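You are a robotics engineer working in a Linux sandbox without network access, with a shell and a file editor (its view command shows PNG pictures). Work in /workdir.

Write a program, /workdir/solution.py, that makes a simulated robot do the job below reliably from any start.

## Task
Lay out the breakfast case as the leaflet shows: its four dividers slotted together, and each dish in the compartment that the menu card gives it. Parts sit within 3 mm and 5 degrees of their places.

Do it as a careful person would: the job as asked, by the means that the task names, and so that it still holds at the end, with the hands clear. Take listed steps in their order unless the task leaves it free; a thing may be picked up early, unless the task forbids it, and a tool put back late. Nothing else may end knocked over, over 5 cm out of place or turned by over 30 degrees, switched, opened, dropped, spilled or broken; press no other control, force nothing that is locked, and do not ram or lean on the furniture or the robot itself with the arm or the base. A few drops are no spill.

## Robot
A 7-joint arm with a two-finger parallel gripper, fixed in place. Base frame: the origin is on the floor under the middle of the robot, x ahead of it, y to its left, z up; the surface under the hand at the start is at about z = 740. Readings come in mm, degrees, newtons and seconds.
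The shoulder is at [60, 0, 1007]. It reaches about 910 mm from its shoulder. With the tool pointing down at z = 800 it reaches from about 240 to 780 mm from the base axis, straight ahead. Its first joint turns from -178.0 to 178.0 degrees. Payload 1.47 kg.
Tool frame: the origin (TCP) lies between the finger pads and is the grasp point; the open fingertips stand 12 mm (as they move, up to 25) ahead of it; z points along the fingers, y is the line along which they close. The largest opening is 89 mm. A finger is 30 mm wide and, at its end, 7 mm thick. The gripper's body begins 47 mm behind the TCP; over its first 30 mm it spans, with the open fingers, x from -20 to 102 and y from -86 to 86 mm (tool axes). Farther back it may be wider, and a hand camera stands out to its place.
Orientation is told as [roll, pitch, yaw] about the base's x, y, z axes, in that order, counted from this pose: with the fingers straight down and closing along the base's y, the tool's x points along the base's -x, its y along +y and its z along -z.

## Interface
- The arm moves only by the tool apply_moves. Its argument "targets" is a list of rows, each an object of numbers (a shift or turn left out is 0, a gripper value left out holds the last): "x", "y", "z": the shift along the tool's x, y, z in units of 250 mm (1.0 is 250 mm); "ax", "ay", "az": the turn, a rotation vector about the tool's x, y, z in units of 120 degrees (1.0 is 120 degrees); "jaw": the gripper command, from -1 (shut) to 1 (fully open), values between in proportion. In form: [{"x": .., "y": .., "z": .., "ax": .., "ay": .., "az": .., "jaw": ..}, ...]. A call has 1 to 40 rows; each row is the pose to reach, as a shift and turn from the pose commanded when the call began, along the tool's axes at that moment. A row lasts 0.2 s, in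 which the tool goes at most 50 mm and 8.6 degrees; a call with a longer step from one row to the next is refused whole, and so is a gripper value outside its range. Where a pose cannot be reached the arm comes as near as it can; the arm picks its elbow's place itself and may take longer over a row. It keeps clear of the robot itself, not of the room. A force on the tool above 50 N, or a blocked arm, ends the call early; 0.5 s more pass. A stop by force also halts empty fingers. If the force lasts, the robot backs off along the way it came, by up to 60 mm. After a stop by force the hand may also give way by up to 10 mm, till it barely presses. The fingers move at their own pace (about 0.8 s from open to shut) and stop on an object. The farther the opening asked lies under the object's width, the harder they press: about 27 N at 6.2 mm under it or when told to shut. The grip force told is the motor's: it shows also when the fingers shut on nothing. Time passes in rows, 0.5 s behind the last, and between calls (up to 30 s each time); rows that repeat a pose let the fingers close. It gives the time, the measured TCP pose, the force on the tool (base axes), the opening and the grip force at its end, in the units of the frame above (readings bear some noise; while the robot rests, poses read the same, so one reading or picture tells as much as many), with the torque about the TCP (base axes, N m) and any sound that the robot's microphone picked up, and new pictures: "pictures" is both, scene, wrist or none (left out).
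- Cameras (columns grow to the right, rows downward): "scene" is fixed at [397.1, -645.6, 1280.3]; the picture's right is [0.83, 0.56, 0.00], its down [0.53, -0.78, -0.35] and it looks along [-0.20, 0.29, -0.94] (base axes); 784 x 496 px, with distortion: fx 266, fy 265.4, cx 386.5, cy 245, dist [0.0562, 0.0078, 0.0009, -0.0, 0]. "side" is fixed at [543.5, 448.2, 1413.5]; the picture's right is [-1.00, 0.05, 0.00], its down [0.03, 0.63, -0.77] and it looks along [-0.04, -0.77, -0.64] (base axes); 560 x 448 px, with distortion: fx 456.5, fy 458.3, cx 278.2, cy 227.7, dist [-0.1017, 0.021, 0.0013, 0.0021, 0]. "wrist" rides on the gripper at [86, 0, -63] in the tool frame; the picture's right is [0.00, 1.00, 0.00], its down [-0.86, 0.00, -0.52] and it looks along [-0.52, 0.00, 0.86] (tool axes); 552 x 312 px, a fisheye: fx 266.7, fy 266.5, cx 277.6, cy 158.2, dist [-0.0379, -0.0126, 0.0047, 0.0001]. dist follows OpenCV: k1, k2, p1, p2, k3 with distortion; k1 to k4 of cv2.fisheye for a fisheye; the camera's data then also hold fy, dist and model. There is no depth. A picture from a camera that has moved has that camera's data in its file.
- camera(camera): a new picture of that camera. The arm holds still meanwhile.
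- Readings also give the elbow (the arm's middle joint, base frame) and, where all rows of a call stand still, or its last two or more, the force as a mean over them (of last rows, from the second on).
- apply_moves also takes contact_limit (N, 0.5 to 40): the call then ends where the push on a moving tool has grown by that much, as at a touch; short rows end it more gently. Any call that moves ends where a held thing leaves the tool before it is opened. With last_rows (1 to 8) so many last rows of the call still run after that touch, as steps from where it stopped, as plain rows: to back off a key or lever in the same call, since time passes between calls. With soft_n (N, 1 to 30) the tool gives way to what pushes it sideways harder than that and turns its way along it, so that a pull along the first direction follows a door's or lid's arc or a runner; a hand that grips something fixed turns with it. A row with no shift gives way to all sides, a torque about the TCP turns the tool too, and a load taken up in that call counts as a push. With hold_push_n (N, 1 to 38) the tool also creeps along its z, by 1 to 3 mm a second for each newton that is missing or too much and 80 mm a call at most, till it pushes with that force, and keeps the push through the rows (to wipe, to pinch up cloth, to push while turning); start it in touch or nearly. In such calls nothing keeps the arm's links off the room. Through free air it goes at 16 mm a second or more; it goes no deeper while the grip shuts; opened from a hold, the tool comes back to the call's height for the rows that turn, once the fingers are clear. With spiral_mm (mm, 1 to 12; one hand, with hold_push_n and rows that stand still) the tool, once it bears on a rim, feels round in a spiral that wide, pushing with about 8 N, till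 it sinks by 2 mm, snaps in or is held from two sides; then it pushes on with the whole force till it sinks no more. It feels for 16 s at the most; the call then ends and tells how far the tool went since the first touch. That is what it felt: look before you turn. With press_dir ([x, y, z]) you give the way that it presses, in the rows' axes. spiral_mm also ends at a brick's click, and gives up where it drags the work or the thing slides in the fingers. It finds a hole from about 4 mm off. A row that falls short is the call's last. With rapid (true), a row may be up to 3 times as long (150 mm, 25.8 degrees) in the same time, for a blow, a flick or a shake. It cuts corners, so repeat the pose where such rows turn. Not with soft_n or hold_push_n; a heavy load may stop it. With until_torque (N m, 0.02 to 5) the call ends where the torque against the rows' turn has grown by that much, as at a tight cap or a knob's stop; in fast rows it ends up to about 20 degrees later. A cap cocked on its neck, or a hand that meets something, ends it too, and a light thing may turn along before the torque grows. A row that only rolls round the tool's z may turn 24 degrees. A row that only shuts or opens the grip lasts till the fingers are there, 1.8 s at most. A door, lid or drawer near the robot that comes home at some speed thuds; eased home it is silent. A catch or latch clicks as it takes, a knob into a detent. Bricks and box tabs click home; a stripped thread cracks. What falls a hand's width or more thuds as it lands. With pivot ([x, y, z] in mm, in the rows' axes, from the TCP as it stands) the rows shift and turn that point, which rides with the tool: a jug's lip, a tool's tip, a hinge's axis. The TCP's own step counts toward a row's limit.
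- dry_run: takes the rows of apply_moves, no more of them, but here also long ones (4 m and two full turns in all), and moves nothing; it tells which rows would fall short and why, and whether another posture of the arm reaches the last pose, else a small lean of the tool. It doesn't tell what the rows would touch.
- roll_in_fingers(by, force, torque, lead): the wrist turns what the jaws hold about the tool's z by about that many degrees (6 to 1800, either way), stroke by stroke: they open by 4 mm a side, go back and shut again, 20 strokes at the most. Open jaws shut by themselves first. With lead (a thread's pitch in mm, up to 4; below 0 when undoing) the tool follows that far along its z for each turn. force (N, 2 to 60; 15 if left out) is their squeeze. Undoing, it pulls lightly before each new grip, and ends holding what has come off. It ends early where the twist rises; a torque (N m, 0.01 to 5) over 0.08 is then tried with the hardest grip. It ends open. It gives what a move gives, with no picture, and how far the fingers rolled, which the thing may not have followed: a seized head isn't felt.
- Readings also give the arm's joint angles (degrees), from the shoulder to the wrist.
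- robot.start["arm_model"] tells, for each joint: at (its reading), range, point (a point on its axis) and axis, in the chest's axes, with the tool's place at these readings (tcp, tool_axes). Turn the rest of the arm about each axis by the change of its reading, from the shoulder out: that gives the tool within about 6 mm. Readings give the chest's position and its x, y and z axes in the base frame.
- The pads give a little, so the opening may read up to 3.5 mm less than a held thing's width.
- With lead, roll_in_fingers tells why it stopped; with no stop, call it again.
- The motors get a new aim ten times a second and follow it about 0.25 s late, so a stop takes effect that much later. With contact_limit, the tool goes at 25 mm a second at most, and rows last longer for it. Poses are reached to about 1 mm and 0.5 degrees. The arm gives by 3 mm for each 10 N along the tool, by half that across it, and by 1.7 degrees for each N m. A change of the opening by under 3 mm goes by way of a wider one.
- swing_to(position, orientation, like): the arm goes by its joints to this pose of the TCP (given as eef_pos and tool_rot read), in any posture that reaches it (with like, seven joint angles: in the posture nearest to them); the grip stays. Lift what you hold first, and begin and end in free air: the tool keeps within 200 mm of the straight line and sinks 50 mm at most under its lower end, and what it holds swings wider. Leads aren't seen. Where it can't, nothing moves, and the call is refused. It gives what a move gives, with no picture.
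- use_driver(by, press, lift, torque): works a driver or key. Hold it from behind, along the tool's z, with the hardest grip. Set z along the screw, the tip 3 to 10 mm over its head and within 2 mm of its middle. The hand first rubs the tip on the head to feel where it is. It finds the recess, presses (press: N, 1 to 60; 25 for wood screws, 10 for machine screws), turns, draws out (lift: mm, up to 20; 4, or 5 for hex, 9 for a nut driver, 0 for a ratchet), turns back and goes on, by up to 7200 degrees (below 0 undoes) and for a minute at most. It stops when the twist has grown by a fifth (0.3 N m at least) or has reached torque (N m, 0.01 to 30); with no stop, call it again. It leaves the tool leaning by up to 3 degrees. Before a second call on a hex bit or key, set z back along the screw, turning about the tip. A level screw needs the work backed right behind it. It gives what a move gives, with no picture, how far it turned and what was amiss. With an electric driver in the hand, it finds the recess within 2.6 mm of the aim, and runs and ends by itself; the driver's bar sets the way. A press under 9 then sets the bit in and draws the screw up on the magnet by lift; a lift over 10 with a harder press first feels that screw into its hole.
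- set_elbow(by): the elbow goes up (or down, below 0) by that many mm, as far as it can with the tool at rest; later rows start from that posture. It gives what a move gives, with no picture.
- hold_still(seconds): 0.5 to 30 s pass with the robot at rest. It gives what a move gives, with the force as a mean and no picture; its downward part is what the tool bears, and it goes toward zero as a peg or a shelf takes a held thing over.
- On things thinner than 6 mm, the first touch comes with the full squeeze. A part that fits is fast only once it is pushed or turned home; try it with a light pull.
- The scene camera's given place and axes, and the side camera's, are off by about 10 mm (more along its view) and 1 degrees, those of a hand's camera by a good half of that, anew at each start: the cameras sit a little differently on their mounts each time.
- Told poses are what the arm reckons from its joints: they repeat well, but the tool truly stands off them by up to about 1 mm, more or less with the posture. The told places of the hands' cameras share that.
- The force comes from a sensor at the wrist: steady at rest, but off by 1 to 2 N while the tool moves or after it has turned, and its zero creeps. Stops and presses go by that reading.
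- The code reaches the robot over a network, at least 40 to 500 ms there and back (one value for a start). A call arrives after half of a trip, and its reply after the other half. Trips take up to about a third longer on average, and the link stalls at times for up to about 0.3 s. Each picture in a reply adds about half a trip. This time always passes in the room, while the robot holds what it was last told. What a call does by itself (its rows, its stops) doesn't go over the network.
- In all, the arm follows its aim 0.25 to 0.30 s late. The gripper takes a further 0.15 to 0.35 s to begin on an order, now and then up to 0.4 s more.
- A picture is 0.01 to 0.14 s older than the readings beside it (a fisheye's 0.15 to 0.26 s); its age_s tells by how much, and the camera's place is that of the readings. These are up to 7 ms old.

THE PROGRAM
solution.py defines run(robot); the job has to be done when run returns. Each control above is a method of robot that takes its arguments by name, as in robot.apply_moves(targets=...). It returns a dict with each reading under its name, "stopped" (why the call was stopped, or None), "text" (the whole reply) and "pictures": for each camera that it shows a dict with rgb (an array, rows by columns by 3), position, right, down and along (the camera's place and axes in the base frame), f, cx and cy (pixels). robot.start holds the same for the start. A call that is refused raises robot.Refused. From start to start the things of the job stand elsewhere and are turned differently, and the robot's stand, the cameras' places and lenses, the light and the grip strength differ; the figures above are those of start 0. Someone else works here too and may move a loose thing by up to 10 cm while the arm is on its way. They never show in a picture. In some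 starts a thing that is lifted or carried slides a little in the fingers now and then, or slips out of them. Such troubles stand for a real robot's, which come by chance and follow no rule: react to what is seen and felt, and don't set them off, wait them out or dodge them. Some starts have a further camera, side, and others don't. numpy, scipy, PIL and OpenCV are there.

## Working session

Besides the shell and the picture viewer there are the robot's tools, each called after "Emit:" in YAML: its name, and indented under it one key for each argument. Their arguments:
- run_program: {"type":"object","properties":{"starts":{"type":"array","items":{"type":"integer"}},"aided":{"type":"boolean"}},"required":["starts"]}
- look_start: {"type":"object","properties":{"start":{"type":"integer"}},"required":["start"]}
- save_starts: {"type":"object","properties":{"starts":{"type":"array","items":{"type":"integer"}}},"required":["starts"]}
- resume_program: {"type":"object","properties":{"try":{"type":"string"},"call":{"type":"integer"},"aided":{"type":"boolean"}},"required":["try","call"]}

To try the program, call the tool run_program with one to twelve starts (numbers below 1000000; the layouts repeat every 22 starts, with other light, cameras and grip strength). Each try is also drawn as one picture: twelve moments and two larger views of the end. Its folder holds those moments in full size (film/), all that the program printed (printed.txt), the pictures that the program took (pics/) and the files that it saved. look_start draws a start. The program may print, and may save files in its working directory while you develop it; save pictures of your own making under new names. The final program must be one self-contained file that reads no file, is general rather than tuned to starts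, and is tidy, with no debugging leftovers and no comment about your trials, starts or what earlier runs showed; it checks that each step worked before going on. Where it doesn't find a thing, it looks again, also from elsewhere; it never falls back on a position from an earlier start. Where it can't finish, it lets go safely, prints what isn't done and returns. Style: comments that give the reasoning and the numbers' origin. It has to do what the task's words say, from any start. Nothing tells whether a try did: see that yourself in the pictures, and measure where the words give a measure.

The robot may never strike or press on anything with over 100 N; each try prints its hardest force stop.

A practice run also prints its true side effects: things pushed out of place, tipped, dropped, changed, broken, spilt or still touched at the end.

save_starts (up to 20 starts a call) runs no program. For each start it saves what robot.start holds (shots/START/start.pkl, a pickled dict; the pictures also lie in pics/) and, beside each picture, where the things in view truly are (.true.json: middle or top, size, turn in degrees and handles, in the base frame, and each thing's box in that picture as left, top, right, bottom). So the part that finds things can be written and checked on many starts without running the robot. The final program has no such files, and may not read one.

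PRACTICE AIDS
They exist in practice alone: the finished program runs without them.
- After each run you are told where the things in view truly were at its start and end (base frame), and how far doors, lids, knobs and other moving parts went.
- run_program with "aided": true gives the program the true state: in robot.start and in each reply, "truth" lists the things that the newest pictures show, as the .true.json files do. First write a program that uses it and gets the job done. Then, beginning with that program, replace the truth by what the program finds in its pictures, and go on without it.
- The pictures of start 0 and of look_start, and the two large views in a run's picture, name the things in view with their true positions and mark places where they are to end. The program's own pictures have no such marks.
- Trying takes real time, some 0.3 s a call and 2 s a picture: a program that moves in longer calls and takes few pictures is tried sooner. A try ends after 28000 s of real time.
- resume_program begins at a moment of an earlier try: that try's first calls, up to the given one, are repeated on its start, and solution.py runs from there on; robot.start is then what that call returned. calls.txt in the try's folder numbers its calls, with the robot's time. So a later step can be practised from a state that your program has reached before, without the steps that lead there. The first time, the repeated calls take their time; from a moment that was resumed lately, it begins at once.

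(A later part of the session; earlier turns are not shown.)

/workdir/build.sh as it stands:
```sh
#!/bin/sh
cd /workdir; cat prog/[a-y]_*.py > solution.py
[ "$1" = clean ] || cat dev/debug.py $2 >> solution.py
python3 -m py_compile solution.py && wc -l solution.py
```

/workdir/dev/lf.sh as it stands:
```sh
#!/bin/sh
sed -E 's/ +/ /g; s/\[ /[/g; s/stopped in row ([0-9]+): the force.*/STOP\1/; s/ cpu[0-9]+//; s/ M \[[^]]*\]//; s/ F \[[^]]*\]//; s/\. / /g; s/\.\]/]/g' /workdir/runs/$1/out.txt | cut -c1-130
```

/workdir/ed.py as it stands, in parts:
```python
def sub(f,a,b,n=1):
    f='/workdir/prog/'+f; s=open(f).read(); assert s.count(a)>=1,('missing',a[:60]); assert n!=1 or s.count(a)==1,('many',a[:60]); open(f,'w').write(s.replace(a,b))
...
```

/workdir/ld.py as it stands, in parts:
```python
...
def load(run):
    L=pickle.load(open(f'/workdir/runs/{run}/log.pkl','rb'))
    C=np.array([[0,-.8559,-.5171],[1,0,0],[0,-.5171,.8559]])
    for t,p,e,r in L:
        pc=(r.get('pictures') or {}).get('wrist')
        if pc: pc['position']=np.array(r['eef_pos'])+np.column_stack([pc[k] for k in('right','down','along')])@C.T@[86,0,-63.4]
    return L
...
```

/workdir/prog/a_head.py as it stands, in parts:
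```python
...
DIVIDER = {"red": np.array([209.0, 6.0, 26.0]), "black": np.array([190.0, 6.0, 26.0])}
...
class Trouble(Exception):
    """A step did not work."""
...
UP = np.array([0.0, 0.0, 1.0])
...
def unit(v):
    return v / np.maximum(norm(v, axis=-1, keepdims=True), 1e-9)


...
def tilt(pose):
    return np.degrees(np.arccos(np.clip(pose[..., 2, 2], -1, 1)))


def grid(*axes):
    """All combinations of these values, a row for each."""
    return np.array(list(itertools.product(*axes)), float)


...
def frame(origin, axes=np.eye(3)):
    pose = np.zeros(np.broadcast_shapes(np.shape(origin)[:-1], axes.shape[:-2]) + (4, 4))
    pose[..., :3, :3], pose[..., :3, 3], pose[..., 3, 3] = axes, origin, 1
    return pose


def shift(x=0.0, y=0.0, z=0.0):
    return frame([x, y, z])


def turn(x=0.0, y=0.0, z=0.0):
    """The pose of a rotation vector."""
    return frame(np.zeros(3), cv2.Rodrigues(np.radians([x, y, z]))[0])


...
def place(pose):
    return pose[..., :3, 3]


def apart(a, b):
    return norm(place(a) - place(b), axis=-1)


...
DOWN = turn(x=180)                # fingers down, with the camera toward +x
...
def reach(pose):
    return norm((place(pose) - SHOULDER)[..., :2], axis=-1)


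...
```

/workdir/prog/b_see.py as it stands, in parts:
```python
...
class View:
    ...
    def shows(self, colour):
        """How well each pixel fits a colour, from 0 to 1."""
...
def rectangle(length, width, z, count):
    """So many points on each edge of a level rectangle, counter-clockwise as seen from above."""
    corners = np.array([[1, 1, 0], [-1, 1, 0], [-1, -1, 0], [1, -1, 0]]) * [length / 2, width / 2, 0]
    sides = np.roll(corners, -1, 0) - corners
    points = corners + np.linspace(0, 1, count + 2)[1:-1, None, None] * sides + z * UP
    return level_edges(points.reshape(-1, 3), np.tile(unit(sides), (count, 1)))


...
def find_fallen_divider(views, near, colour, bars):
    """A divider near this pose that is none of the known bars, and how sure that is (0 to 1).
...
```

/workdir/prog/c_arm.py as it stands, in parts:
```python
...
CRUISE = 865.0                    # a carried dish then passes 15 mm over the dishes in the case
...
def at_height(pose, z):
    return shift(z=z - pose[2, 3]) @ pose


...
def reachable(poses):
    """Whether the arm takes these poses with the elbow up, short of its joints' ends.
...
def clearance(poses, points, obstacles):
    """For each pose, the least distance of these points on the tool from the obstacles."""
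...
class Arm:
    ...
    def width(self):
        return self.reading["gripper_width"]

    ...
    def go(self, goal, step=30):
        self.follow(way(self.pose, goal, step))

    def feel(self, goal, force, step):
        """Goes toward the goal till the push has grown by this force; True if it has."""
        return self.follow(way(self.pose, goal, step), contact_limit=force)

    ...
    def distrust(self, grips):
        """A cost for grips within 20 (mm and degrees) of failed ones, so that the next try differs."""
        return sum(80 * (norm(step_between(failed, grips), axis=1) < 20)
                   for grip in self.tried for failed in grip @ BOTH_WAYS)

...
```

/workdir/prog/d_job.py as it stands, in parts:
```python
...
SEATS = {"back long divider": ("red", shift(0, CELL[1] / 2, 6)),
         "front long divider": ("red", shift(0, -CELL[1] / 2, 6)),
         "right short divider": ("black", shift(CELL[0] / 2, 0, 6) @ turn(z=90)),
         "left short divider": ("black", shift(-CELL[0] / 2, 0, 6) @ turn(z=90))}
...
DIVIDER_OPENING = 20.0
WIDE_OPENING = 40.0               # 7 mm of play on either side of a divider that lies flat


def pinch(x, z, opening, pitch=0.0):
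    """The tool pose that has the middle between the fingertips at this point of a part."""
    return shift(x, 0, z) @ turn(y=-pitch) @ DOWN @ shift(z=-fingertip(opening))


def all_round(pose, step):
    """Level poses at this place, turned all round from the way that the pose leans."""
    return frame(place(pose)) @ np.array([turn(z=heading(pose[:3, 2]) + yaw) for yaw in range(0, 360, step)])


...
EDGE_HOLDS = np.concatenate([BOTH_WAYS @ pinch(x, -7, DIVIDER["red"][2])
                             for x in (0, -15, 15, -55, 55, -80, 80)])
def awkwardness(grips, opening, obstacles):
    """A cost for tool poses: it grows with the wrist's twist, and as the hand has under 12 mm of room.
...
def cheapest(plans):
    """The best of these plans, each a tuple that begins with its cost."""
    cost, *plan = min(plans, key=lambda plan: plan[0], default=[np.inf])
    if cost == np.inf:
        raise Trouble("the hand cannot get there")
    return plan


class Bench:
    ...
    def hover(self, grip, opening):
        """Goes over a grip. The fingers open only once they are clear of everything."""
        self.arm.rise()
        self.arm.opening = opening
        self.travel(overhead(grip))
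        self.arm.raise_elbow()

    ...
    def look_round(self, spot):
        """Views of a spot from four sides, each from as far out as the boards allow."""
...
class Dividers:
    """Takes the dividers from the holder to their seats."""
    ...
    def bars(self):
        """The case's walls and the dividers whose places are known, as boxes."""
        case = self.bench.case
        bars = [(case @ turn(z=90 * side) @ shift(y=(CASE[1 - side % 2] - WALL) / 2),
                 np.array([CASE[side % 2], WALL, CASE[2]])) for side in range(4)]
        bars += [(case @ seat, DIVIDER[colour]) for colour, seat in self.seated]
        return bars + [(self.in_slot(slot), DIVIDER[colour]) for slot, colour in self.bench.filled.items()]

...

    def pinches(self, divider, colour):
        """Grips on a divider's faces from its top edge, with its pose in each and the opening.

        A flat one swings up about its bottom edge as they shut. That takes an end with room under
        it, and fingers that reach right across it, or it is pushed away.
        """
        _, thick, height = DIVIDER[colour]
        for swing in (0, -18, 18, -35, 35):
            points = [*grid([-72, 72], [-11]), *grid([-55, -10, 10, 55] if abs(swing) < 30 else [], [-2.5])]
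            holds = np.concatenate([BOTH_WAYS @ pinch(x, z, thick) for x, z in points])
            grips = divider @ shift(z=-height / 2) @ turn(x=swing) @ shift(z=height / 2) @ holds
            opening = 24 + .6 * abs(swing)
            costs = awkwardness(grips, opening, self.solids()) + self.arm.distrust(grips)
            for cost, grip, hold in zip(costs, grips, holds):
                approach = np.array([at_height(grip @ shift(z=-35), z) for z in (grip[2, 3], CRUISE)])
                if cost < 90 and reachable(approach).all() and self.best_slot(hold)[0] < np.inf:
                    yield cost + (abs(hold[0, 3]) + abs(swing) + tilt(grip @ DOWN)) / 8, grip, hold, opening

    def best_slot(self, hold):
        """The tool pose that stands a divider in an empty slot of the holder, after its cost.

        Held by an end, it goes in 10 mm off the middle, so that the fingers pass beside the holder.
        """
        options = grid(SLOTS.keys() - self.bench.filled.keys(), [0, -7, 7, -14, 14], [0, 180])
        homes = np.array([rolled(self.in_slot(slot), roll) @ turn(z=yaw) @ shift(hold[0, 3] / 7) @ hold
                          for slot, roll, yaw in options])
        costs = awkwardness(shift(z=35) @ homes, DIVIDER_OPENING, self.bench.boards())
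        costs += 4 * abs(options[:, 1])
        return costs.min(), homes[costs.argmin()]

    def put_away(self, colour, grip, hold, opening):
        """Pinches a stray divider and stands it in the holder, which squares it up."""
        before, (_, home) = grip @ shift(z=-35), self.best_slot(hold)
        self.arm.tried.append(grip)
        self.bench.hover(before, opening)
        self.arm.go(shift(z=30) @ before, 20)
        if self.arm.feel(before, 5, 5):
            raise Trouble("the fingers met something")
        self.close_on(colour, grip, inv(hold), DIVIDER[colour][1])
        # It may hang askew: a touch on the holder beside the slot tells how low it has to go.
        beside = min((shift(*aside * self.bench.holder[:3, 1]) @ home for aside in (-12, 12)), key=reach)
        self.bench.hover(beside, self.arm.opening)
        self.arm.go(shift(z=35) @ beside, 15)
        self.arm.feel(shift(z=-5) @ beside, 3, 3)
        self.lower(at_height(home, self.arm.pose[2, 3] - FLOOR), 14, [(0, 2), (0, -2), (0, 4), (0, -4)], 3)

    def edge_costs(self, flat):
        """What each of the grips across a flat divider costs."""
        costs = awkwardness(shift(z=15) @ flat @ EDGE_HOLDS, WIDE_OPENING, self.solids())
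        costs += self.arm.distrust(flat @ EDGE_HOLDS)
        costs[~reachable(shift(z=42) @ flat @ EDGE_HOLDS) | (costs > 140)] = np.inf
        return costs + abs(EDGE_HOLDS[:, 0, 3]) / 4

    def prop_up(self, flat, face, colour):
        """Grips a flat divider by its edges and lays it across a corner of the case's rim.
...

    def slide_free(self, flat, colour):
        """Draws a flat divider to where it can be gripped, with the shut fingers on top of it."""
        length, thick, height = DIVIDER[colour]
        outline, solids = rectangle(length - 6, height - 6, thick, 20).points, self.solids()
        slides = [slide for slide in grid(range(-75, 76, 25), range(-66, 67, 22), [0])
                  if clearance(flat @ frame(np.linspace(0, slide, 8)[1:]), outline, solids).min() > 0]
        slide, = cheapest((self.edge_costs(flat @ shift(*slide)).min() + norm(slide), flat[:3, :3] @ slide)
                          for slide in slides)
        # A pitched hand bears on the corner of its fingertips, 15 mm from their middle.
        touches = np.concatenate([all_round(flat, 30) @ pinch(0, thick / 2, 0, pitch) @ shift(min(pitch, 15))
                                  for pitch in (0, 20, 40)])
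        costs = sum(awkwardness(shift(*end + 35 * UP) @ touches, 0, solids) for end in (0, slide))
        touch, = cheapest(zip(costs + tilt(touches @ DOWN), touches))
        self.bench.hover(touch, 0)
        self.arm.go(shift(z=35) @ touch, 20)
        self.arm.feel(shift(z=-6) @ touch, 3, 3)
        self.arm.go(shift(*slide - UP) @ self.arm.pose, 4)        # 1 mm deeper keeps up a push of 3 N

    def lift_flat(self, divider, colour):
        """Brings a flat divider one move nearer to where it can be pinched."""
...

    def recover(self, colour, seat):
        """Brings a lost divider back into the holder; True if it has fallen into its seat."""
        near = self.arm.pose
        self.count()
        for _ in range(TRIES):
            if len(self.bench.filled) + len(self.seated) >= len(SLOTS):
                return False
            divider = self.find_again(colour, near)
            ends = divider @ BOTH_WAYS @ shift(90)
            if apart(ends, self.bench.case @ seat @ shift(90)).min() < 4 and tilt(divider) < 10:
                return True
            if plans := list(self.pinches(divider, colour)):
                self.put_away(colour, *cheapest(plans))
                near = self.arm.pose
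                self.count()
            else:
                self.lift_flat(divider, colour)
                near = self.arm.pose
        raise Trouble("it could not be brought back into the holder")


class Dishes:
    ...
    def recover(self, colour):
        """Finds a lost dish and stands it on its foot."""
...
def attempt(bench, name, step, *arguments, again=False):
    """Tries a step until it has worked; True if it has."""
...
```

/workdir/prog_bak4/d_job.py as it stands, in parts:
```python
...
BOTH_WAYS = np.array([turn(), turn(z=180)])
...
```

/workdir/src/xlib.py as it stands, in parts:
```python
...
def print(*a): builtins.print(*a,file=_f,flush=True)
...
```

```bash
cd /workdir && f(){ echo "=== $1"; dev/lf.sh 031_start$1 | grep -vE '^ find #|look_round|^count|^recover|^let_go|^lay|divider h|^ fit' | sed -E 's/ \[[-0-9, ]+\]$//; s/long red |short bla //' | sed -n "$2"; }; f 137 '/DROP/,+20p'; f 135 '/DROP/,+0p'; f 135 '8,24p'; f 137 '8,24p'; f 138 '8,26p'; python3 - <<'EOF'
import cv2,numpy as np
ims=[cv2.imread(f'runs/031_start{s}/film.png')[615:985,640:] for s in (135,136,137,138)]
cv2.imwrite('dev/v_031.png',np.vstack([np.hstack(ims[:2]),np.hstack(ims[2:])]))
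EOF
```

```text
=== 137
 TROUBLE in slot_in DROP
 filled {-26: 'red', 26: 'black', 78: 'black'}
 find_fallen_divider #62 [567 517 770] t0 q0.61 err [0.1 -0.4 0.7] 0.2 tilt 0
prop_up red #62
 cost 97
 #66 t156 [566.3, 502.1, 787.3] w 40.0 
 TROUBLE in prop_up the fingers did not shut on it
 filled {-26: 'red', 26: 'black', 78: 'black'}
 find_fallen_divider #89 [564 517 771] t1 q0.62 err [0.1 -0.2 1.7] 0.1 tilt 0
prop_up red #89
 cost 101
 #92 t217 [562.3, 462.9, 789.3] w 40.0 
 TROUBLE in prop_up the fingers did not shut on it
 filled {-26: 'red', 26: 'black', 78: 'black'}
 find_fallen_divider #115 [563 518 771] t0 q0.60 err [0.5 0.3 2.2] -0.1 tilt 0
prop_up red #115
 cost 107
 #118 t281 [559.6, 437.6, 789.1] w 39.6 
 TROUBLE in prop_up the fingers did not shut on it
 filled {-26: 'red', 26: 'black', 78: 'black'}
 find_fallen_divider #141 [562 518 771] t1 q0.61 err [0.9 -0.7 1.9] 0.2 tilt 0
=== 135
 TROUBLE in slot_in DROP
=== 135
 trace #34 [514 402 761] [-0 0.3 0 0 0 -0 ] q0.77 err [-0 1.8 0 ] -0.1 tilt 0
 trace #34 [514 402 761] [-0 0 0 0 0 0] q0.77 err [-0.1 1.8 0 ] -0.1 tilt 0
 #36 t93 [522.0, 420.9, 784.9] w 19.5 
slot_in red #38
 TROUBLE in slot_in DROP
 filled {-26: 'red', 26: 'black', 78: 'black'}
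 find_fallen_divider #60 [557 338 770] t1 q0.59 err [0.4 1 0.9] 0.7 tilt 0
 cost 42
put_away red #60
 #64 t172 [517.8, 294.5, 823.6] w 34.4 
 #65 t175 [527.6, 290.6, 790.7] w 34.4 
 TROUBLE in put_away the fingers did not shut on it
 filled {-26: 'red', 26: 'black', 78: 'black'}
 find_fallen_divider #89 [556 339 768] t22 q0.29 err [0.7 1.9 0.2] 0.2 tilt 23
 find_fallen_divider #99 [723 97 748] t8 q0.07 
 find_fallen_divider #109 [556 339 770] t25 q0.30 err [0.6 0.7 1.8] 0.1 tilt 23
 TROUBLE in recover it was not found
=== 137
 trace #34 [529 507 761] [1.6 -1.3 0 0 0 -0.5] q0.71 err [-0.9 0.3 0 ] -0.5 tilt 0
 trace #34 [529 507 761] [-0 -0 0 0 0 -0] q0.75 err [-0.9 0.2 0 ] -0.6 tilt 0
 #36 t80 [529.5, 527.6, 784.2] w 20.4 
slot_in red #38
 TROUBLE in slot_in DROP
 filled {-26: 'red', 26: 'black', 78: 'black'}
 find_fallen_divider #62 [567 517 770] t0 q0.61 err [0.1 -0.4 0.7] 0.2 tilt 0
prop_up red #62
 cost 97
 #66 t156 [566.3, 502.1, 787.3] w 40.0 
 TROUBLE in prop_up the fingers did not shut on it
 filled {-26: 'red', 26: 'black', 78: 'black'}
 find_fallen_divider #89 [564 517 771] t1 q0.62 err [0.1 -0.2 1.7] 0.1 tilt 0
prop_up red #89
 cost 101
 #92 t217 [562.3, 462.9, 789.3] w 40.0 
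 TROUBLE in prop_up the fingers did not shut on it
=== 138
 trace #34 [519 468 761] [-0.1 0.4 0 0 0 -0.1] q0.77 err [-0.3 0.1 0 ] -0.4 tilt 0
 trace #34 [519 468 761] [0 0 0 0 0 -0] q0.77 err [-0.3 0.1 0 ] -0.4 tilt 0
 #36 t78 [528.1, 486.6, 784.4] w 20.0 
slot_in red #38
 TROUBLE in slot_in DROP
 settle_divider #51 [551 458 769] [0.6 2.3 8.3 0 0.2 0.4] q0.72 err [-0.4 -0.1 0.3] 0.1 tilt 0
 filled {-26: 'red', 26: 'black', 78: 'black'}
 find_fallen_divider #62 [551 458 770] t1 q0.60 err [0.3 0.1 0.8] -0.2 tilt 0
prop_up red #62
 cost 90
 #66 t153 [552.2, 458.5, 798.0] w 40.0 STOP11
 TROUBLE in prop_up the fingers met something
 settle_divider #78 [551 458 769] [0.9 2.2 8.3 0.3 0 0.6] q0.72 err [-0.3 -0.1 0.3] 0.0 tilt 0
 filled {-26: 'red', 26: 'black', 78: 'black'}
 find_fallen_divider #89 [551 458 770] t0 q0.59 err [0.2 0.3 0.7] -0.2 tilt 0
prop_up red #89
 cost 117
 #93 t222 [530.7, 407.2, 787.7] w 40.0 
 TROUBLE in prop_up the fingers did not shut on it
```

View /workdir/dev/v_031.png

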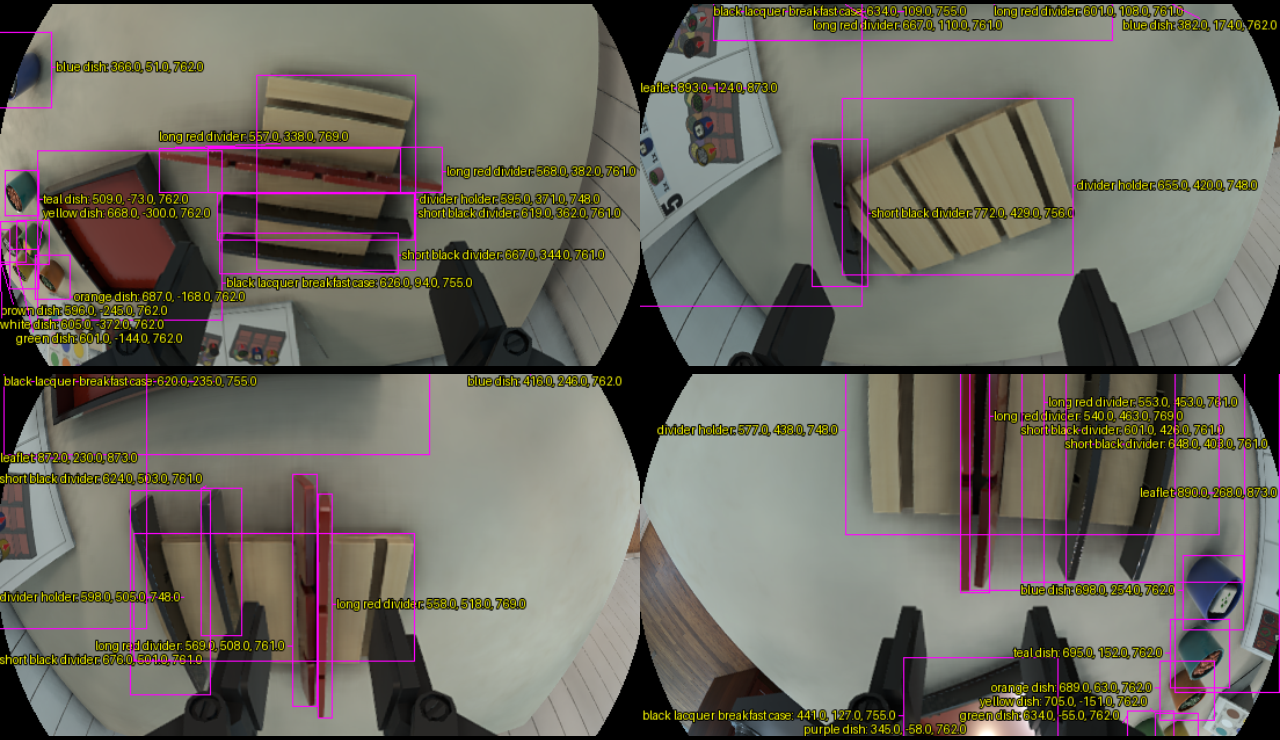

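```bash
cd /workdir && f(){ echo "=== $1"; dev/lf.sh 031_start$1 | grep -E 'find_fallen|prop_up|put_away|slide_free|TROUBLE|^ #' | sed -E 's/long red |short bla //; s/find_fallen_divider/ffd/; s/the fingers //; s/TROUBLE in //' | grep -B4 -E "$2" | grep -v '^--' | head -$3; }; f 132 'met some' 12; f 133 'met some' 36; f 136 'cannot' 6
```

```text
=== 132
 slot_in DROP
 ffd #250 [727 -153 761] t77 q0.64 err [-1 1.4 1 ] -0.6 tilt 90
prop_up black #250 [-9, 652, 930, -131, 0, 0]
 #254 t634 [728.5, -152.9, 796.5] w 39.6 STOP9
 prop_up met something
 ffd #276 [728 -154 760] t82 q0.65 err [-0.9 1 1.5] -0.2 tilt 90
prop_up black #276 [-8, 637, 930, -131, 0, 0]
 #280 t710 [682.7, -183.9, 796.3] w 39.9 STOP9
 prop_up met something
=== 133
 #87 t221 [666.0, 84.8, 790.8] w 25.8 STOP14
 ffd #99 [602 34 774] t91 q0.55 err [-0 0.8 -1.5] 0.3 tilt 90
put_away red #99 [3, 564, 930, 130, 0, 0]
 #103 t268 [571.0, -41.8, 817.6] w 44.9 STOP7
 put_away met something
 ffd #125 [603 35 774] t87 q0.55 err [0.9 1 -1.5] 0.3 tilt 90
put_away red #125 [1, 465, 930, -129, 0, 0]
 #128 t336 [569.6, -37.9, 811.5] w 45.2 
 #129 t338 [566.3, -34.2, 808.3] w 45.2 STOP4
 put_away met something
 slot_in DROP
 ffd #244 [474 350 761] t72 q0.70 err [0.3 2.5 -0.9] -0.3 tilt 90
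prop_up red #244 [45, 521, 930, -130, 0, 0]
 #247 t635 [475.1, 349.7, 796.8] w 40.1 STOP9
 prop_up met something
 ffd #267 [475 350 761] t75 q0.69 err [0.3 2.4 -1 ] -0.4 tilt 90
prop_up red #267 [46, 495, 930, -129, 0, 0]
 #270 t699 [465.0, 295.2, 796.6] w 39.4 STOP9
 prop_up met something
 ffd #291 [475 350 761] t73 q0.67 err [0.7 2.7 -0.6] -0.3 tilt 90
prop_up red #291 [42, 454, 930, -129, 0, 0]
 #294 t772 [461.3, 270.6, 790.4] w 40.5 STOP11
 prop_up met something
 ffd #314 [475 350 760] t84 q0.61 err [0.9 1.5 -0.5] 0.5 tilt 90
prop_up red #314 [28, 437, 930, 128, 0, 0]
 #317 t838 [484.9, 403.9, 796.6] w 40.1 STOP9
 prop_up met something
 #362 t971 [665.9, 84.7, 794.3] w 25.8 STOP13
 ffd #374 [602 34 774] t92 q0.60 err [-0.1 0.9 -1.7] 0.2 tilt 90
put_away red #374 [3, 564, 930, 130, 0, 0]
 #378 t1020 [570.1, -41.3, 817.5] w 44.5 STOP7
 put_away met something
=== 136
 #346 t823 [719.3, 441.8, 789.5] w 20.0 
 slot_in DROP
 ffd #370 [774 429 757] t104 q0.66 err [0.8 1.3 1.9] -0.2 tilt 101
slide_free black #370 [38, 694, 930, -131, 0, 0]
 slide_free the hand cannot get there
 ffd #391 [745 428 781] t62 q0.36 err [9.5 -8.1 34.2] 26.0 tilt 101
```

```bash
cd /workdir && dev/lf.sh 031_start133 | awk '/slot_in DROP/{n++} n==2' | grep -E 'find #|filled|cost|divider h' | head -14; dev/lf.sh 031_start132 | awk '/slot_in DROP/{n++} n==3' | grep -E 'find #|filled|cost|divider h' | head -14
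```

```text
 find #233 [470 366 748] t0 q0.83 divider h err [3.5 1.7 0 ] 0.6 tilt 0
 trace #233 [468 370 748] [-3.6 -2.6 0 0 0 -0.4] q0.59 divider h err [-0.1 -0.8 0 ] 0.2 tilt 0
 find #233 [393 371 761] t0 q0.10 
 find #233 [385 369 761] t0 q0.23 
 find #233 [470 355 761] t0 q0.70 long red err [-4.9 -6.6 2 ] 2.3 tilt 90
 find #233 [442 340 761] t0 q0.33 long red err [12.6 -32.5 2 ] 3.3 tilt 90
 find #233 [473 354 761] t0 q0.73 long red err [-4.4 -4.1 2 ] 0.1 tilt 90
 find #233 [500 363 761] t0 q0.74 short bla err [0.3 3.4 0 ] -0.2 tilt 19
 find #233 [546 338 761] t0 q0.10 short bla err [17.1 3.7 0 ] -1.4 tilt 0
 find #233 [545 356 761] t0 q0.89 short bla err [-0.4 -0.9 0 ] 0.0 tilt 0
 filled {26: 'black', 78: 'black'}
 cost 165
 find #258 [470 368 748] t0 q0.83 divider h err [2.1 1.6 0 ] 1.0 tilt 0
 trace #258 [468 370 748] [-2.4 -2.5 0 0 0 -0.6] q0.58 divider h err [-0.3 -0.9 0 ] 0.4 tilt 0
 find #240 [703 -93 748] t0 q0.83 divider h err [-3.3 -2.3 0 ] -0.2 tilt 0
 trace #240 [701 -97 748] [3.2 2.3 0 0 0 0.1] q0.61 divider h err [-0.1 0 0 ] -0.1 tilt 0
 find #240 [646 -46 761] t0 q0.10 
 find #240 [646 -46 761] t0 q0.20 
 find #240 [682 -80 761] t0 q0.10 divider h err [6.7 -24.6 13 ] 0.7 tilt 0
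 find #240 [666 -111 761] t0 q0.25 divider h err [36.4 -10 13 ] 4.6 tilt 0
 find #240 [681 -144 761] t0 q0.18 
 find #240 [707 -159 761] t0 q0.75 short bla err [21.7 -4.6 2 ] -2.8 tilt 90
 find #240 [716 -185 761] t0 q0.17 short bla err [27 22.4 2 ] -3.2 tilt 90
 find #240 [711 -161 761] t0 q0.79 short bla err [18.9 -2.3 2 ] 2.4 tilt 90
 filled {78: 'black'}
 cost 446
 find #266 [701 -94 748] t0 q0.83 divider h err [-2 -2.9 0 ] -0.4 tilt 0
 trace #266 [701 -97 748] [2.4 2.7 0 0 0 0.1] q0.61 divider h err [0.5 -0.2 0 ] -0.3 tilt 0
```

```bash
cd /workdir && cat ed.py | head -20; python3 - <<'EOF'
from ed import *
s=open('prog/d_job.py').read()
a=s.index('    def pinches(self'); b=s.index('    def best_slot(self')
s=s[:a]+'''    def grip_costs(self, grips, opening, width):
        """What grips cost among the solids, as the fingers shut from this opening to this width."""
        solids = self.solids()
        costs = [awkwardness(grips, between, solids) for between in np.linspace(opening, width, 3)]
        return np.max(costs, 0) + self.arm.distrust(grips)

    def pinches(self, divider, colour):
        """Grips on a divider's faces from its top edge, with its pose in each and the opening.

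        A flat one swings up about its bottom edge as they shut. That takes an end with room under
        it, and fingers that reach right across it, or it is pushed away. One that stands on the
        holder overtops those in the slots by 8 mm, which is just enough for a shallow grip.
        """
        _, thick, height = DIVIDER[colour]
        for swing in (0, -18, 18, -35, 35):
            points = np.array([*grid([-72, 72], [-11]), *grid([] if swing else [-10, 10], [6.5]),
                               *grid([-55, -10, 10, 55] if abs(swing) < 30 else [], [-2.5])])
            holds = np.concatenate([BOTH_WAYS @ pinch(x, z, thick) for x, z in points])
            grips = divider @ shift(z=-height / 2) @ turn(x=swing) @ shift(z=height / 2) @ holds
            opening = 24 + .6 * abs(swing)
            costs = np.maximum(self.grip_costs(grips, opening, thick),
                               awkwardness(grips @ BACKED_OFF, opening, self.solids()))
            for cost, grip, hold, shallow in zip(costs, grips, holds, np.repeat(points[:, 1] > 0, 2)):
                if (cost < (125 if shallow else 90) and reachable(at_height(grip @ BACKED_OFF, CRUISE))
                        and self.best_slot(hold)[0] < np.inf):
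                    effort = (abs(hold[0, 3]) + abs(swing) + tilt(grip @ DOWN)) / 8
                    yield cost + effort + 40 * shallow, grip, hold, opening

'''+s[b:]
a=s.index('    def slide_free(self'); b=s.index('    def recover(self, colour, seat)')
s=s[:a]+'''    def slide_free(self, flat, colour, flatness):
        """Draws a divider to where it can be gripped, or else nearer, with the shut fingers on top of it."""
        def free(slide):
            return min(clearance(frame(np.linspace(0, slide, 12)[2:]) @ flat, core, solids).min(),
                       clearance(shift(*slide) @ flat, outline, solids)) > 0

        length, thick, height = DIVIDER[colour]
        core, outline = (rectangle(length - 6, wide, thick * flatness, 20).points for wide in (4, height - 6))
        solids = self.solids()
        # Where it slopes, its lower end stays on the table and its middle sinks half as fast.
        slides = grid(range(-75, 76, 25), range(-66, 67, 22), [0]) @ flat[:3, :3].T * [1, 1, .5]
        slide, = cheapest((min(self.edge_costs(end).min(), 2 * reach(end)) + norm(slide), slide)
                          for slide, end in zip(slides, frame(slides) @ flat) if slide.any() and free(slide))
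        # A pitched hand bears on the corner of its fingertips, 15 mm from their middle.
        touches = np.concatenate([all_round(flat, 30) @ pinch(0, thick / 2, 0, pitch) @ shift(min(pitch, 15))
                                  for pitch in (0, 20, 40)])
        costs = sum(awkwardness(shift(*end + above * UP) @ touches, 0, solids)
                    for end in (0, slide) for above in (10, 35))
        touch, = cheapest(zip(costs + tilt(touches @ DOWN) + self.arm.distrust(touches), touches))
        self.arm.tried.append(touch)
        self.bench.hover(touch, 0)
        self.arm.go(shift(z=35) @ touch, 20)
        self.arm.feel(shift(z=-6) @ touch, 3, 3)
        self.arm.go(shift(*slide - UP) @ self.arm.pose, 4)        # 1 mm deeper keeps up a push of 3 N

    def work_free(self, divider, colour):
        """Brings a divider one move nearer to where it can be pinched."""
        face = turn(x=-90 * np.sign(divider[2, 1]))               # from the divider to its upper face
        along, across = divider[:3, 0], unit(np.cross(UP, divider[:3, 0]))
        flat = frame(place(divider), np.column_stack([along, across, np.cross(along, across)]))
        flatness = abs(divider[2, 1])
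        if flatness > .6 and self.edge_costs(flat).min() < np.inf:
            self.prop_up(flat, face, colour)
        else:
            self.slide_free(flat, colour, flatness)

    def find_again(self, colour, near):
        """Looks round the place, then round the case and the holder.

        A clear view of a divider scores over .54. A fainter one is followed up, and is believed
        if it shows in the same place again. Right beside another divider it scores only about .3,
        which has to do where nothing better shows.
        """
        guesses = []
        for near in (near, self.bench.case, self.bench.holder):
            for _ in range(3):
                divider, score = find_fallen_divider(self.bench.look_round(near), near, colour, self.bars())
                if score > (.42 if apart(divider, near) < 6 else .54):
                    return divider
                guesses.append((score, divider))
                if score < .35:
                    break
                near = divider
        score, divider = max(guesses, key=lambda guess: guess[0])
        if score < .2:
            raise Trouble("it was not found")
        return divider

'''+s[b:]
open('prog/d_job.py','w').write(s)
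sub('d_job.py','self.lift_flat(divider, colour)','self.work_free(divider, colour)')
sub('d_job.py','before, (_, home) = grip @ shift(z=-35), self.best_slot(hold)','before, (_, home) = grip @ BACKED_OFF, self.best_slot(hold)')
sub('d_job.py','''        costs = awkwardness(shift(z=15) @ flat @ EDGE_HOLDS, WIDE_OPENING, self.solids())
        costs += self.arm.distrust(flat @ EDGE_HOLDS)
''','''        costs = self.grip_costs(shift(z=12) @ flat @ EDGE_HOLDS, WIDE_OPENING, DIVIDER["red"][2])
''')
sub('d_job.py','''WIDE_OPENING = 40.0               # 7 mm of play on either side of a divider that lies flat
''','''WIDE_OPENING = 40.0               # 7 mm of play on either side of a divider that lies flat
BACKED_OFF = shift(z=-35)         # from a pinch to where the tips are clear of the divider
''')
EOF
./build.sh dbg dev/drop3.py; awk 'length>110' prog/*.py; grep -n "^lay\|^recover" runs/031_start13[35678]/out.txt | awk '{print $1,$3}' | sed 's/runs.031_start//; s/.out.txt:[0-9]*//' | grep lay | tr '\n' ' '
```

```text
def sub(f,a,b,n=1):
    f='/workdir/prog/'+f; s=open(f).read(); assert s.count(a)>=1,('missing',a[:60]); assert n!=1 or s.count(a)==1,('many',a[:60]); open(f,'w').write(s.replace(a,b))
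def span(f,a,b,new):
    """replace from the start of a up to (not including) b"""
    f='/workdir/prog/'+f; s=open(f).read(); i=s.index(a); j=s.index(b,i+len(a)) if b else len(s); open(f,'w').write(s[:i]+new+s[j:])
1792 solution.py
133:lay #34 133:lay #43 133:lay #104 133:lay #130 133:lay #214 133:lay #223 133:lay #248 133:lay #271 133:lay #295 133:lay #318 133:lay #379 133:lay #462 133:lay #472 133:lay #570 133:lay #581 133:lay #599 135:lay #31 135:lay #40 135:lay #68 135:lay #109 135:lay #174 135:lay #216 135:lay #258 136:lay #31 136:lay #40 136:lay #125 136:lay #134 136:lay #194 136:lay #203 136:lay #340 136:lay #350 136:lay #370 136:lay #401 136:lay #421 136:lay #462 136:lay #482 137:lay #31 137:lay #40 137:lay #69 137:lay #95 137:lay #121 137:lay #147 137:lay #174 138:lay #31 138:lay #40 138:lay #67 138:lay #96 138:lay #125 138:lay #154 138:lay #183 
```

```bash
cd /workdir && cat > dev/mkres.py <<'EOF'
# usage: mkres.py RUN:CALL ... -> dev/resume.py; picks the state by the TCP position, lays that one divider
import sys,pickle,base64
out={}
for a in sys.argv[1:]:
    run,call=a.split(':'); d=pickle.load(open(f'/workdir/runs/{run}/log.pkl','rb'))
    out[tuple(d['log'][int(call)-1][3]['eef_pos'])]=d['states'][int(call)]
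blob=base64.b64encode(pickle.dumps(out)).decode()
open('/workdir/dev/resume.py','w').write(f'''

import base64 as _b64
def lay_out(bench):
    table = _pk.loads(_b64.b64decode("{blob}"))
    st, arm, seated = _pk.loads(table[min(table, key=lambda p: norm(p - place(bench.arm.pose)))])
    vars(bench).update(st); bench.arm.mount = arm["mount"]; bench.arm.opening = arm["opening"]
    dividers = Dividers(bench); dividers.seated = seated
    name, seat = list(SEATS.items())[len(seated)]
    _S["job"] = bench
    return ["rest skipped"] if attempt(bench, name[:5], dividers.lay, *seat, again=True) else [name]
''')
EOF
python3 dev/mkres.py 031_start137:40 031_start135:68 031_start136:350 031_start133:223 031_start135:40 031_start138:40 && ./build.sh dbg dev/resume.py
cat > dev/ld.sh <<'EOF'
#!/bin/sh
/workdir/dev/lf.sh $1 | grep -E 'find_fallen|^prop_up|^put_away|^slide_free|TROUBLE|^take|Error|filled' | sed -E 's/long red |short bla //; s/find_fallen_divider/ffd/; s/the fingers //; s/TROUBLE in //; s/ \[[-0-9]+, [-0-9, ]+\]$//; s/: .(r|b)[a-z]*./\1/g' | tr '\n' ';'; echo
EOF
chmod +x dev/ld.sh
```

```text
1770 solution.py
```

Emit:
resume_program:
  try: "031_start137"
  call: 40
  aided: true

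```text
start 137: the program ran to its end; ended at 338 s after 100 calls; force stops 0; side effects: none; picture: runs/032_start137/film.png
truly, at the start (base frame, mm): black lacquer breakfast case middle [620.0, 235.0, 755.0], turned 178.0 degrees; long red divider middle [529.0, 508.0, 761.0], turned -91.0 degrees; short black divider middle [633.0, 505.0, 761.0], turned -91.0 degrees; long red divider middle [581.0, 506.0, 761.0], turned -91.0 degrees; short black divider middle [685.0, 504.0, 761.0], turned -91.0 degrees; brown dish middle [604.0, -128.0, 762.0], turned -106.0 degrees; white dish middle [580.0, -222.0, 762.0], turned 144.0 degrees; teal dish middle [400.0, 48.0, 762.0], turned -42.0 degrees; yellow dish middle [722.0, -41.0, 762.0], turned -1.0 degrees; blue dish middle [416.0, 246.0, 762.0], turned -150.0 degrees; pink dish middle [353.0, -53.0, 762.0], turned 109.0 degrees; purple dish middle [380.0, -166.0, 762.0], turned -65.0 degrees; orange dish middle [706.0, 60.0, 762.0], turned 31.0 degrees; green dish middle [577.0, 60.0, 762.0], turned -147.0 degrees; divider holder middle [607.0, 506.0, 748.0], turned -91.0 degrees; leaflet middle [872.0, 230.0, 873.0], turned -90.0 degrees
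truly, at the end (base frame, mm): black lacquer breakfast case middle [620.0, 235.0, 755.0], turned 178.0 degrees; long red divider middle [622.0, 268.0, 761.0], turned 178.0 degrees; short black divider middle [633.0, 505.0, 761.0], turned -91.0 degrees; long red divider middle [580.0, 506.0, 761.0], turned -91.0 degrees; short black divider middle [685.0, 504.0, 761.0], turned -91.0 degrees; brown dish middle [604.0, -128.0, 762.0], turned -106.0 degrees; white dish middle [580.0, -222.0, 762.0], turned 144.0 degrees; teal dish middle [400.0, 48.0, 762.0], turned -42.0 degrees; yellow dish middle [722.0, -41.0, 762.0], turned -1.0 degrees; blue dish middle [416.0, 246.0, 762.0], turned -150.0 degrees; pink dish middle [353.0, -53.0, 762.0], turned 109.0 degrees; purple dish middle [380.0, -166.0, 762.0], turned -65.0 degrees; orange dish middle [706.0, 60.0, 762.0], turned 31.0 degrees; green dish middle [577.0, 60.0, 762.0], turned -147.0 degrees; leaflet middle [872.0, 230.0, 873.0], turned -90.0 degrees; divider holder middle [607.0, 506.0, 748.0], turned -91.0 degrees
Not done: rest skipped
```

Emit:
resume_program:
  try: "031_start135"
  call: 68
  aided: true

```text
start 135: the program ran to its end; ended at 421 s after 84 calls; force stops 0; side effects: none; picture: runs/033_start135/film.png
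truly, at the start (base frame, mm): black lacquer breakfast case middle [626.0, 94.0, 755.0], turned -89.0 degrees; long red divider middle [516.0, 401.0, 761.0], turned -111.0 degrees; short black divider middle [613.0, 364.0, 761.0], turned -111.0 degrees; long red divider middle [564.0, 383.0, 761.0], turned -111.0 degrees; short black divider middle [661.0, 345.0, 761.0], turned -111.0 degrees; brown dish middle [596.0, -245.0, 762.0], turned 88.0 degrees; white dish middle [605.0, -372.0, 762.0], turned -89.0 degrees; teal dish middle [509.0, -73.0, 762.0], turned -87.0 degrees; yellow dish middle [668.0, -300.0, 762.0], turned -10.0 degrees; blue dish middle [366.0, 51.0, 762.0], turned 112.0 degrees; pink dish middle [311.0, -85.0, 762.0], turned 82.0 degrees; purple dish middle [387.0, -375.0, 762.0], turned 96.0 degrees; orange dish middle [687.0, -168.0, 762.0], turned 178.0 degrees; green dish middle [601.0, -144.0, 762.0], turned 147.0 degrees
truly, at the end (base frame, mm): black lacquer breakfast case middle [626.0, 94.0, 755.0], turned -89.0 degrees; long red divider middle [659.0, 94.0, 761.0], turned -89.0 degrees; short black divider middle [619.0, 362.0, 761.0], turned -110.0 degrees; long red divider middle [568.0, 382.0, 761.0], turned -110.0 degrees; short black divider middle [667.0, 344.0, 761.0], turned -110.0 degrees; brown dish middle [596.0, -245.0, 762.0], turned 88.0 degrees; white dish middle [605.0, -372.0, 762.0], turned -89.0 degrees; teal dish middle [509.0, -73.0, 762.0], turned -87.0 degrees; yellow dish middle [668.0, -300.0, 762.0], turned -10.0 degrees; blue dish middle [366.0, 51.0, 762.0], turned 112.0 degrees; pink dish middle [311.0, -85.0, 762.0], turned 82.0 degrees; purple dish middle [387.0, -375.0, 762.0], turned 96.0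 degrees; orange dish middle [687.0, -168.0, 762.0], turned 178.0 degrees; green dish middle [601.0, -144.0, 762.0], turned 147.0 degrees; leaflet middle [883.0, 98.0, 873.0], turned -85.0 degrees; divider holder middle [595.0, 371.0, 748.0], turned -110.0 degrees
Not done: rest skipped
```

Emit:
resume_program:
  try: "031_start136"
  call: 350
  aided: true

```text
start 136: the program ran to its end; ended at 1228 s after 150 calls; force stops 0; side effects: none; picture: runs/034_start136/film.png
truly, at the start (base frame, mm): black lacquer breakfast case middle [634.0, 109.0, 755.0], turned -88.0 degrees; long red divider middle [579.0, 398.0, 761.0], turned -74.0 degrees; short black divider middle [679.0, 427.0, 761.0], turned -74.0 degrees; long red divider middle [629.0, 412.0, 761.0], turned -74.0 degrees; short black divider middle [729.0, 441.0, 761.0], turned -74.0 degrees; brown dish middle [616.0, -233.0, 762.0], turned 140.0 degrees; white dish middle [527.0, -117.0, 762.0], turned -71.0 degrees; teal dish middle [392.0, 14.0, 762.0], turned 166.0 degrees; yellow dish middle [628.0, -143.0, 762.0], turned -55.0 degrees; blue dish middle [382.0, 174.0, 762.0], turned 16.0 degrees; pink dish middle [434.0, -129.0, 762.0], turned -103.0 degrees; purple dish middle [421.0, -216.0, 762.0], turned 169.0 degrees; orange dish middle [468.0, -28.0, 762.0], turned -86.0 degrees; green dish middle [569.0, -326.0, 762.0], turned 57.0 degrees
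truly, at the end (base frame, mm): black lacquer breakfast case middle [634.0, 109.0, 755.0], turned -88.0 degrees; long red divider middle [667.0, 110.0, 761.0], turned -88.0 degrees; short black divider middle [635.0, 73.0, 761.0], turned 2.0 degrees; long red divider middle [601.0, 108.0, 761.0], turned -88.0 degrees; short black divider middle [633.0, 145.0, 761.0], turned 2.0 degrees; brown dish middle [616.0, -233.0, 762.0], turned 140.0 degrees; white dish middle [527.0, -117.0, 762.0], turned -71.0 degrees; teal dish middle [392.0, 14.0, 762.0], turned 166.0 degrees; yellow dish middle [628.0, -143.0, 762.0], turned -55.0 degrees; blue dish middle [382.0, 174.0, 762.0], turned 16.0 degrees; pink dish middle [434.0, -129.0, 762.0], turned -103.0 degrees; purple dish middle [421.0, -216.0, 762.0], turned 169.0 degrees; orange dish middle [468.0, -28.0, 762.0], turned -86.0 degrees; green dish middle [569.0, -326.0, 762.0], turned 57.0 degrees; leaflet middle [893.0, 124.0, 873.0], turned -94.0 degrees; divider holder middle [655.0, 420.0, 748.0], turned -74.0 degrees
Not done: rest skipped
```

Emit:
resume_program:
  try: "031_start133"
  call: 223
  aided: true

```text
start 133: the program ran to its end; ended at 873 s after 113 calls; force stops 0; side effects: none; picture: runs/035_start133/film.png
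truly, at the start (base frame, mm): black lacquer breakfast case middle [527.0, 117.0, 755.0], turned -5.0 degrees; long red divider middle [400.0, 383.0, 761.0], turned -101.0 degrees; short black divider middle [502.0, 363.0, 761.0], turned -101.0 degrees; long red divider middle [451.0, 373.0, 761.0], turned -101.0 degrees; short black divider middle [553.0, 353.0, 761.0], turned -101.0 degrees; brown dish middle [586.0, -246.0, 762.0], turned -160.0 degrees; white dish middle [347.0, -167.0, 762.0], turned -30.0 degrees; teal dish middle [362.0, -19.0, 762.0], turned 84.0 degrees; yellow dish middle [695.0, -262.0, 762.0], turned 110.0 degrees; blue dish middle [482.0, -85.0, 762.0], turned -74.0 degrees; pink dish middle [708.0, -147.0, 762.0], turned -91.0 degrees; purple dish middle [497.0, -243.0, 762.0], turned 154.0 degrees; orange dish middle [707.0, -37.0, 762.0], turned 86.0 degrees; green dish middle [629.0, -128.0, 762.0], turned -160.0 degrees; divider holder middle [476.0, 368.0, 748.0], turned -101.0 degrees
truly, at the end (base frame, mm): black lacquer breakfast case middle [527.0, 117.0, 755.0], turned -6.0 degrees; long red divider middle [531.0, 150.0, 761.0], turned -6.0 degrees; short black divider middle [497.0, 364.0, 761.0], turned -101.0 degrees; long red divider middle [525.0, 84.0, 761.0], turned -6.0 degrees; short black divider middle [546.0, 355.0, 761.0], turned -101.0 degrees; brown dish middle [586.0, -246.0, 762.0], turned -160.0 degrees; white dish middle [347.0, -167.0, 762.0], turned -30.0 degrees; teal dish middle [362.0, -19.0, 762.0], turned 84.0 degrees; yellow dish middle [695.0, -262.0, 762.0], turned 110.0 degrees; blue dish middle [482.0, -85.0, 762.0], turned -74.0 degrees; pink dish middle [708.0, -147.0, 762.0], turned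 -91.0 degrees; purple dish middle [497.0, -243.0, 762.0], turned 154.0 degrees; orange dish middle [707.0, -37.0, 762.0], turned 86.0 degrees; green dish middle [629.0, -128.0, 762.0], turned -160.0 degrees; divider holder middle [469.0, 370.0, 748.0], turned -101.0 degrees; leaflet middle [874.0, 173.0, 873.0], turned -95.0 degrees
Not done: rest skipped
```

```bash
cd /workdir && for r in $(ls runs | tail -4); do echo "== $r"; dev/ld.sh $r; done
```

```text
== 032_start137
 filled {-26r, 26b, 78b}; ffd #22 [568 517 769] t0 q0.61 err [0.2 -0.6 0.3] 0.2 tilt 0;slide_free red #22; ffd #40 [568 517 770] t2 q0.58 err [0 -0.1 0.7] -0.2 tilt 0;slide_free red #40; ffd #56 [568 517 769] t3 q0.57 err [0.2 -0.3 0.3] -0.1 tilt 0;put_away red #56; filled {-78r, -26r, 26b, 78b};take red #81;
== 033_start135
 filled {-26r, 26b, 78b}; ffd #21 [556 339 769] t22 q0.29 err [0.5 1.3 0.8] 0.2 tilt 23; ffd #31 [529 85 749] t11 q0.08 ; ffd #41 [556 339 770] t25 q0.31 err [0.4 0.8 2 ] -0.0 tilt 23;put_away red #41; filled {-78r, -26r, 26b, 78b};take red #66;
== 034_start136
 filled {}; ffd #20 [774 429 757] t103 q0.66 err [0.8 1.4 1.8] -0.2 tilt 101;slide_free black #20; ffd #35 [754 391 761] t95 q0.67 err [0.6 1.7 0.8] 0.6 tilt 90;slide_free black #35; ffd #51 [742 383 761] t94 q0.69 err [0.3 1.6 0.7] 0.1 tilt 90;slide_free black #51; ffd #68 [728 386 760] t92 q0.69 err [0.5 0.9 1 ] -0.2 tilt 90;slide_free black #68; ffd #83 [716 390 761] t96 q0.69 err [0.9 1.7 0.4] 0.0 tilt 90;prop_up black #83; ffd #104 [556 191 775] t91 q0.69 err [0.7 -1.6 -0.9] -0.2 tilt 90;put_away black #104; filled {-78b};take black #129;
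== 035_start133
 filled {26b, 78b}; ffd #21 [474 349 761] t72 q0.70 err [0.1 2.6 -1 ] -0.4 tilt 90;slide_free red #21; ffd #36 [469 352 760] t89 q0.66 err [-0.1 1.4 -1.1] 0.4 tilt 90;slide_free red #36; ffd #51 [454 355 760] t89 q0.64 err [1 0.9 -0.8] -0.3 tilt 90;prop_up red #51; ffd #68 [451 202 775] t89 q0.65 err [0.4 -1.6 1.3] 0.5 tilt 90;put_away red #68; filled {-78r, 26b, 78b};take red #91;
```

```bash
cd /workdir && python3 - <<'EOF'
import pickle,re
for r in ('032_start137','034_start136','035_start133'):
    d=pickle.load(open(f'runs/{r}/log.pkl','rb'))['log']
    for m in re.finditer(r'slide_free \w+ #(\d+)',open(f'runs/{r}/out.txt').read()):
        n=int(m.group(1))
        k=next(i for i in range(n,n+6) if 'contact_limit' in d[i][2])
        print(r[-3:],*[(d[i][3]['eef_pos'],d[i][3]['wrist_force']) for i in (k,k+1)],'F0',d[k-1][3]['wrist_force'],d[k][3]['tool_rot'],bool(d[k][3]['stopped']))
EOF
grep -A2 -E "^slide_free|^put_away" runs/032_start137/out.txt | grep cost; grep -B1 "^put_away" runs/032_start137/out.txt | head -1
```

```text
137 ([573.1, 519.8, 809.6], [-0.2, -0.3, 0.4]) ([528.8, 522.2, 808.7], [0.0, -0.1, 0.3]) F0 [0.2, 0.6, 0.1] [0.2, 19.9, -153.8] True
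137 ([573.9, 516.7, 809.8], [0.0, 0.1, 0.4]) ([530.1, 519.7, 807.7], [0.0, -0.1, 0.3]) F0 [-0.1, -0.1, 0.5] [0.1, 19.9, 175.7] True
136 ([771.6, 426.4, 788.2], [0.0, -0.2, 0.6]) ([731.3, 359.3, 791.4], [0.2, 0.3, 0.2]) F0 [0.6, 0.5, -1.9] [0.2, 40.1, -134.0] True
136 ([751.5, 388.0, 791.5], [0.3, -0.3, 1.0]) ([723.3, 369.0, 790.4], [0.9, 0.1, 0.6]) F0 [0.0, 0.4, 0.3] [0.1, 40.1, -134.1] True
136 ([747.3, 384.8, 791.2], [0.3, -0.1, 0.6]) ([726.2, 389.6, 791.2], [0.4, -0.3, 1.9]) F0 [0.3, 0.9, 0.2] [0.1, 20.0, -163.8] True
136 ([732.4, 390.2, 791.2], [0.0, 0.0, 0.8]) ([710.7, 395.9, 791.3], [1.0, -0.1, 2.2]) F0 [0.3, 0.0, -0.1] [0.0, 20.2, -134.0] True
133 ([474.5, 349.2, 785.6], [-0.2, -0.1, 0.7]) ([430.2, 357.3, 784.1], [-0.3, 0.3, 0.4]) F0 [0.1, 0.1, 0.3] [0.0, -0.1, -100.5] True
133 ([467.1, 357.4, 789.4], [-0.2, -0.2, 0.4]) ([445.3, 361.0, 789.4], [0.9, 0.2, 2.4]) F0 [0.4, 0.3, -0.1] [-0.1, 20.0, -69.5] True
    cost 45
    cost 45
    cost 141
```

```bash
cd /workdir && python3 - <<'EOF'
from ed import *
sub('d_job.py','''            points = np.array([*grid([-72, 72], [-11]), *grid([] if swing else [-10, 10], [6.5]),
                               *grid([-55, -10, 10, 55] if abs(swing) < 30 else [], [-2.5])])
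''','''            points = grid([-72, 72], [-11])
            if abs(swing) < 30:
                points = np.vstack([points, grid([-55, -10, 10, 55], [-2.5]), grid([-10, 10], [6.5])])
''')
sub('d_job.py','''        self.arm.go(shift(*slide - UP) @ self.arm.pose, 4)        # 1 mm deeper keeps up a push of 3 N
''','''        self.arm.go(shift(z=-2) @ self.arm.pose)                  # as the arm gives, a push of about 5 N
        self.arm.go(shift(*slide) @ self.arm.pose, 4)
''')
EOF
./build.sh dbg dev/drop3.py
```

```text
1794 solution.py
```

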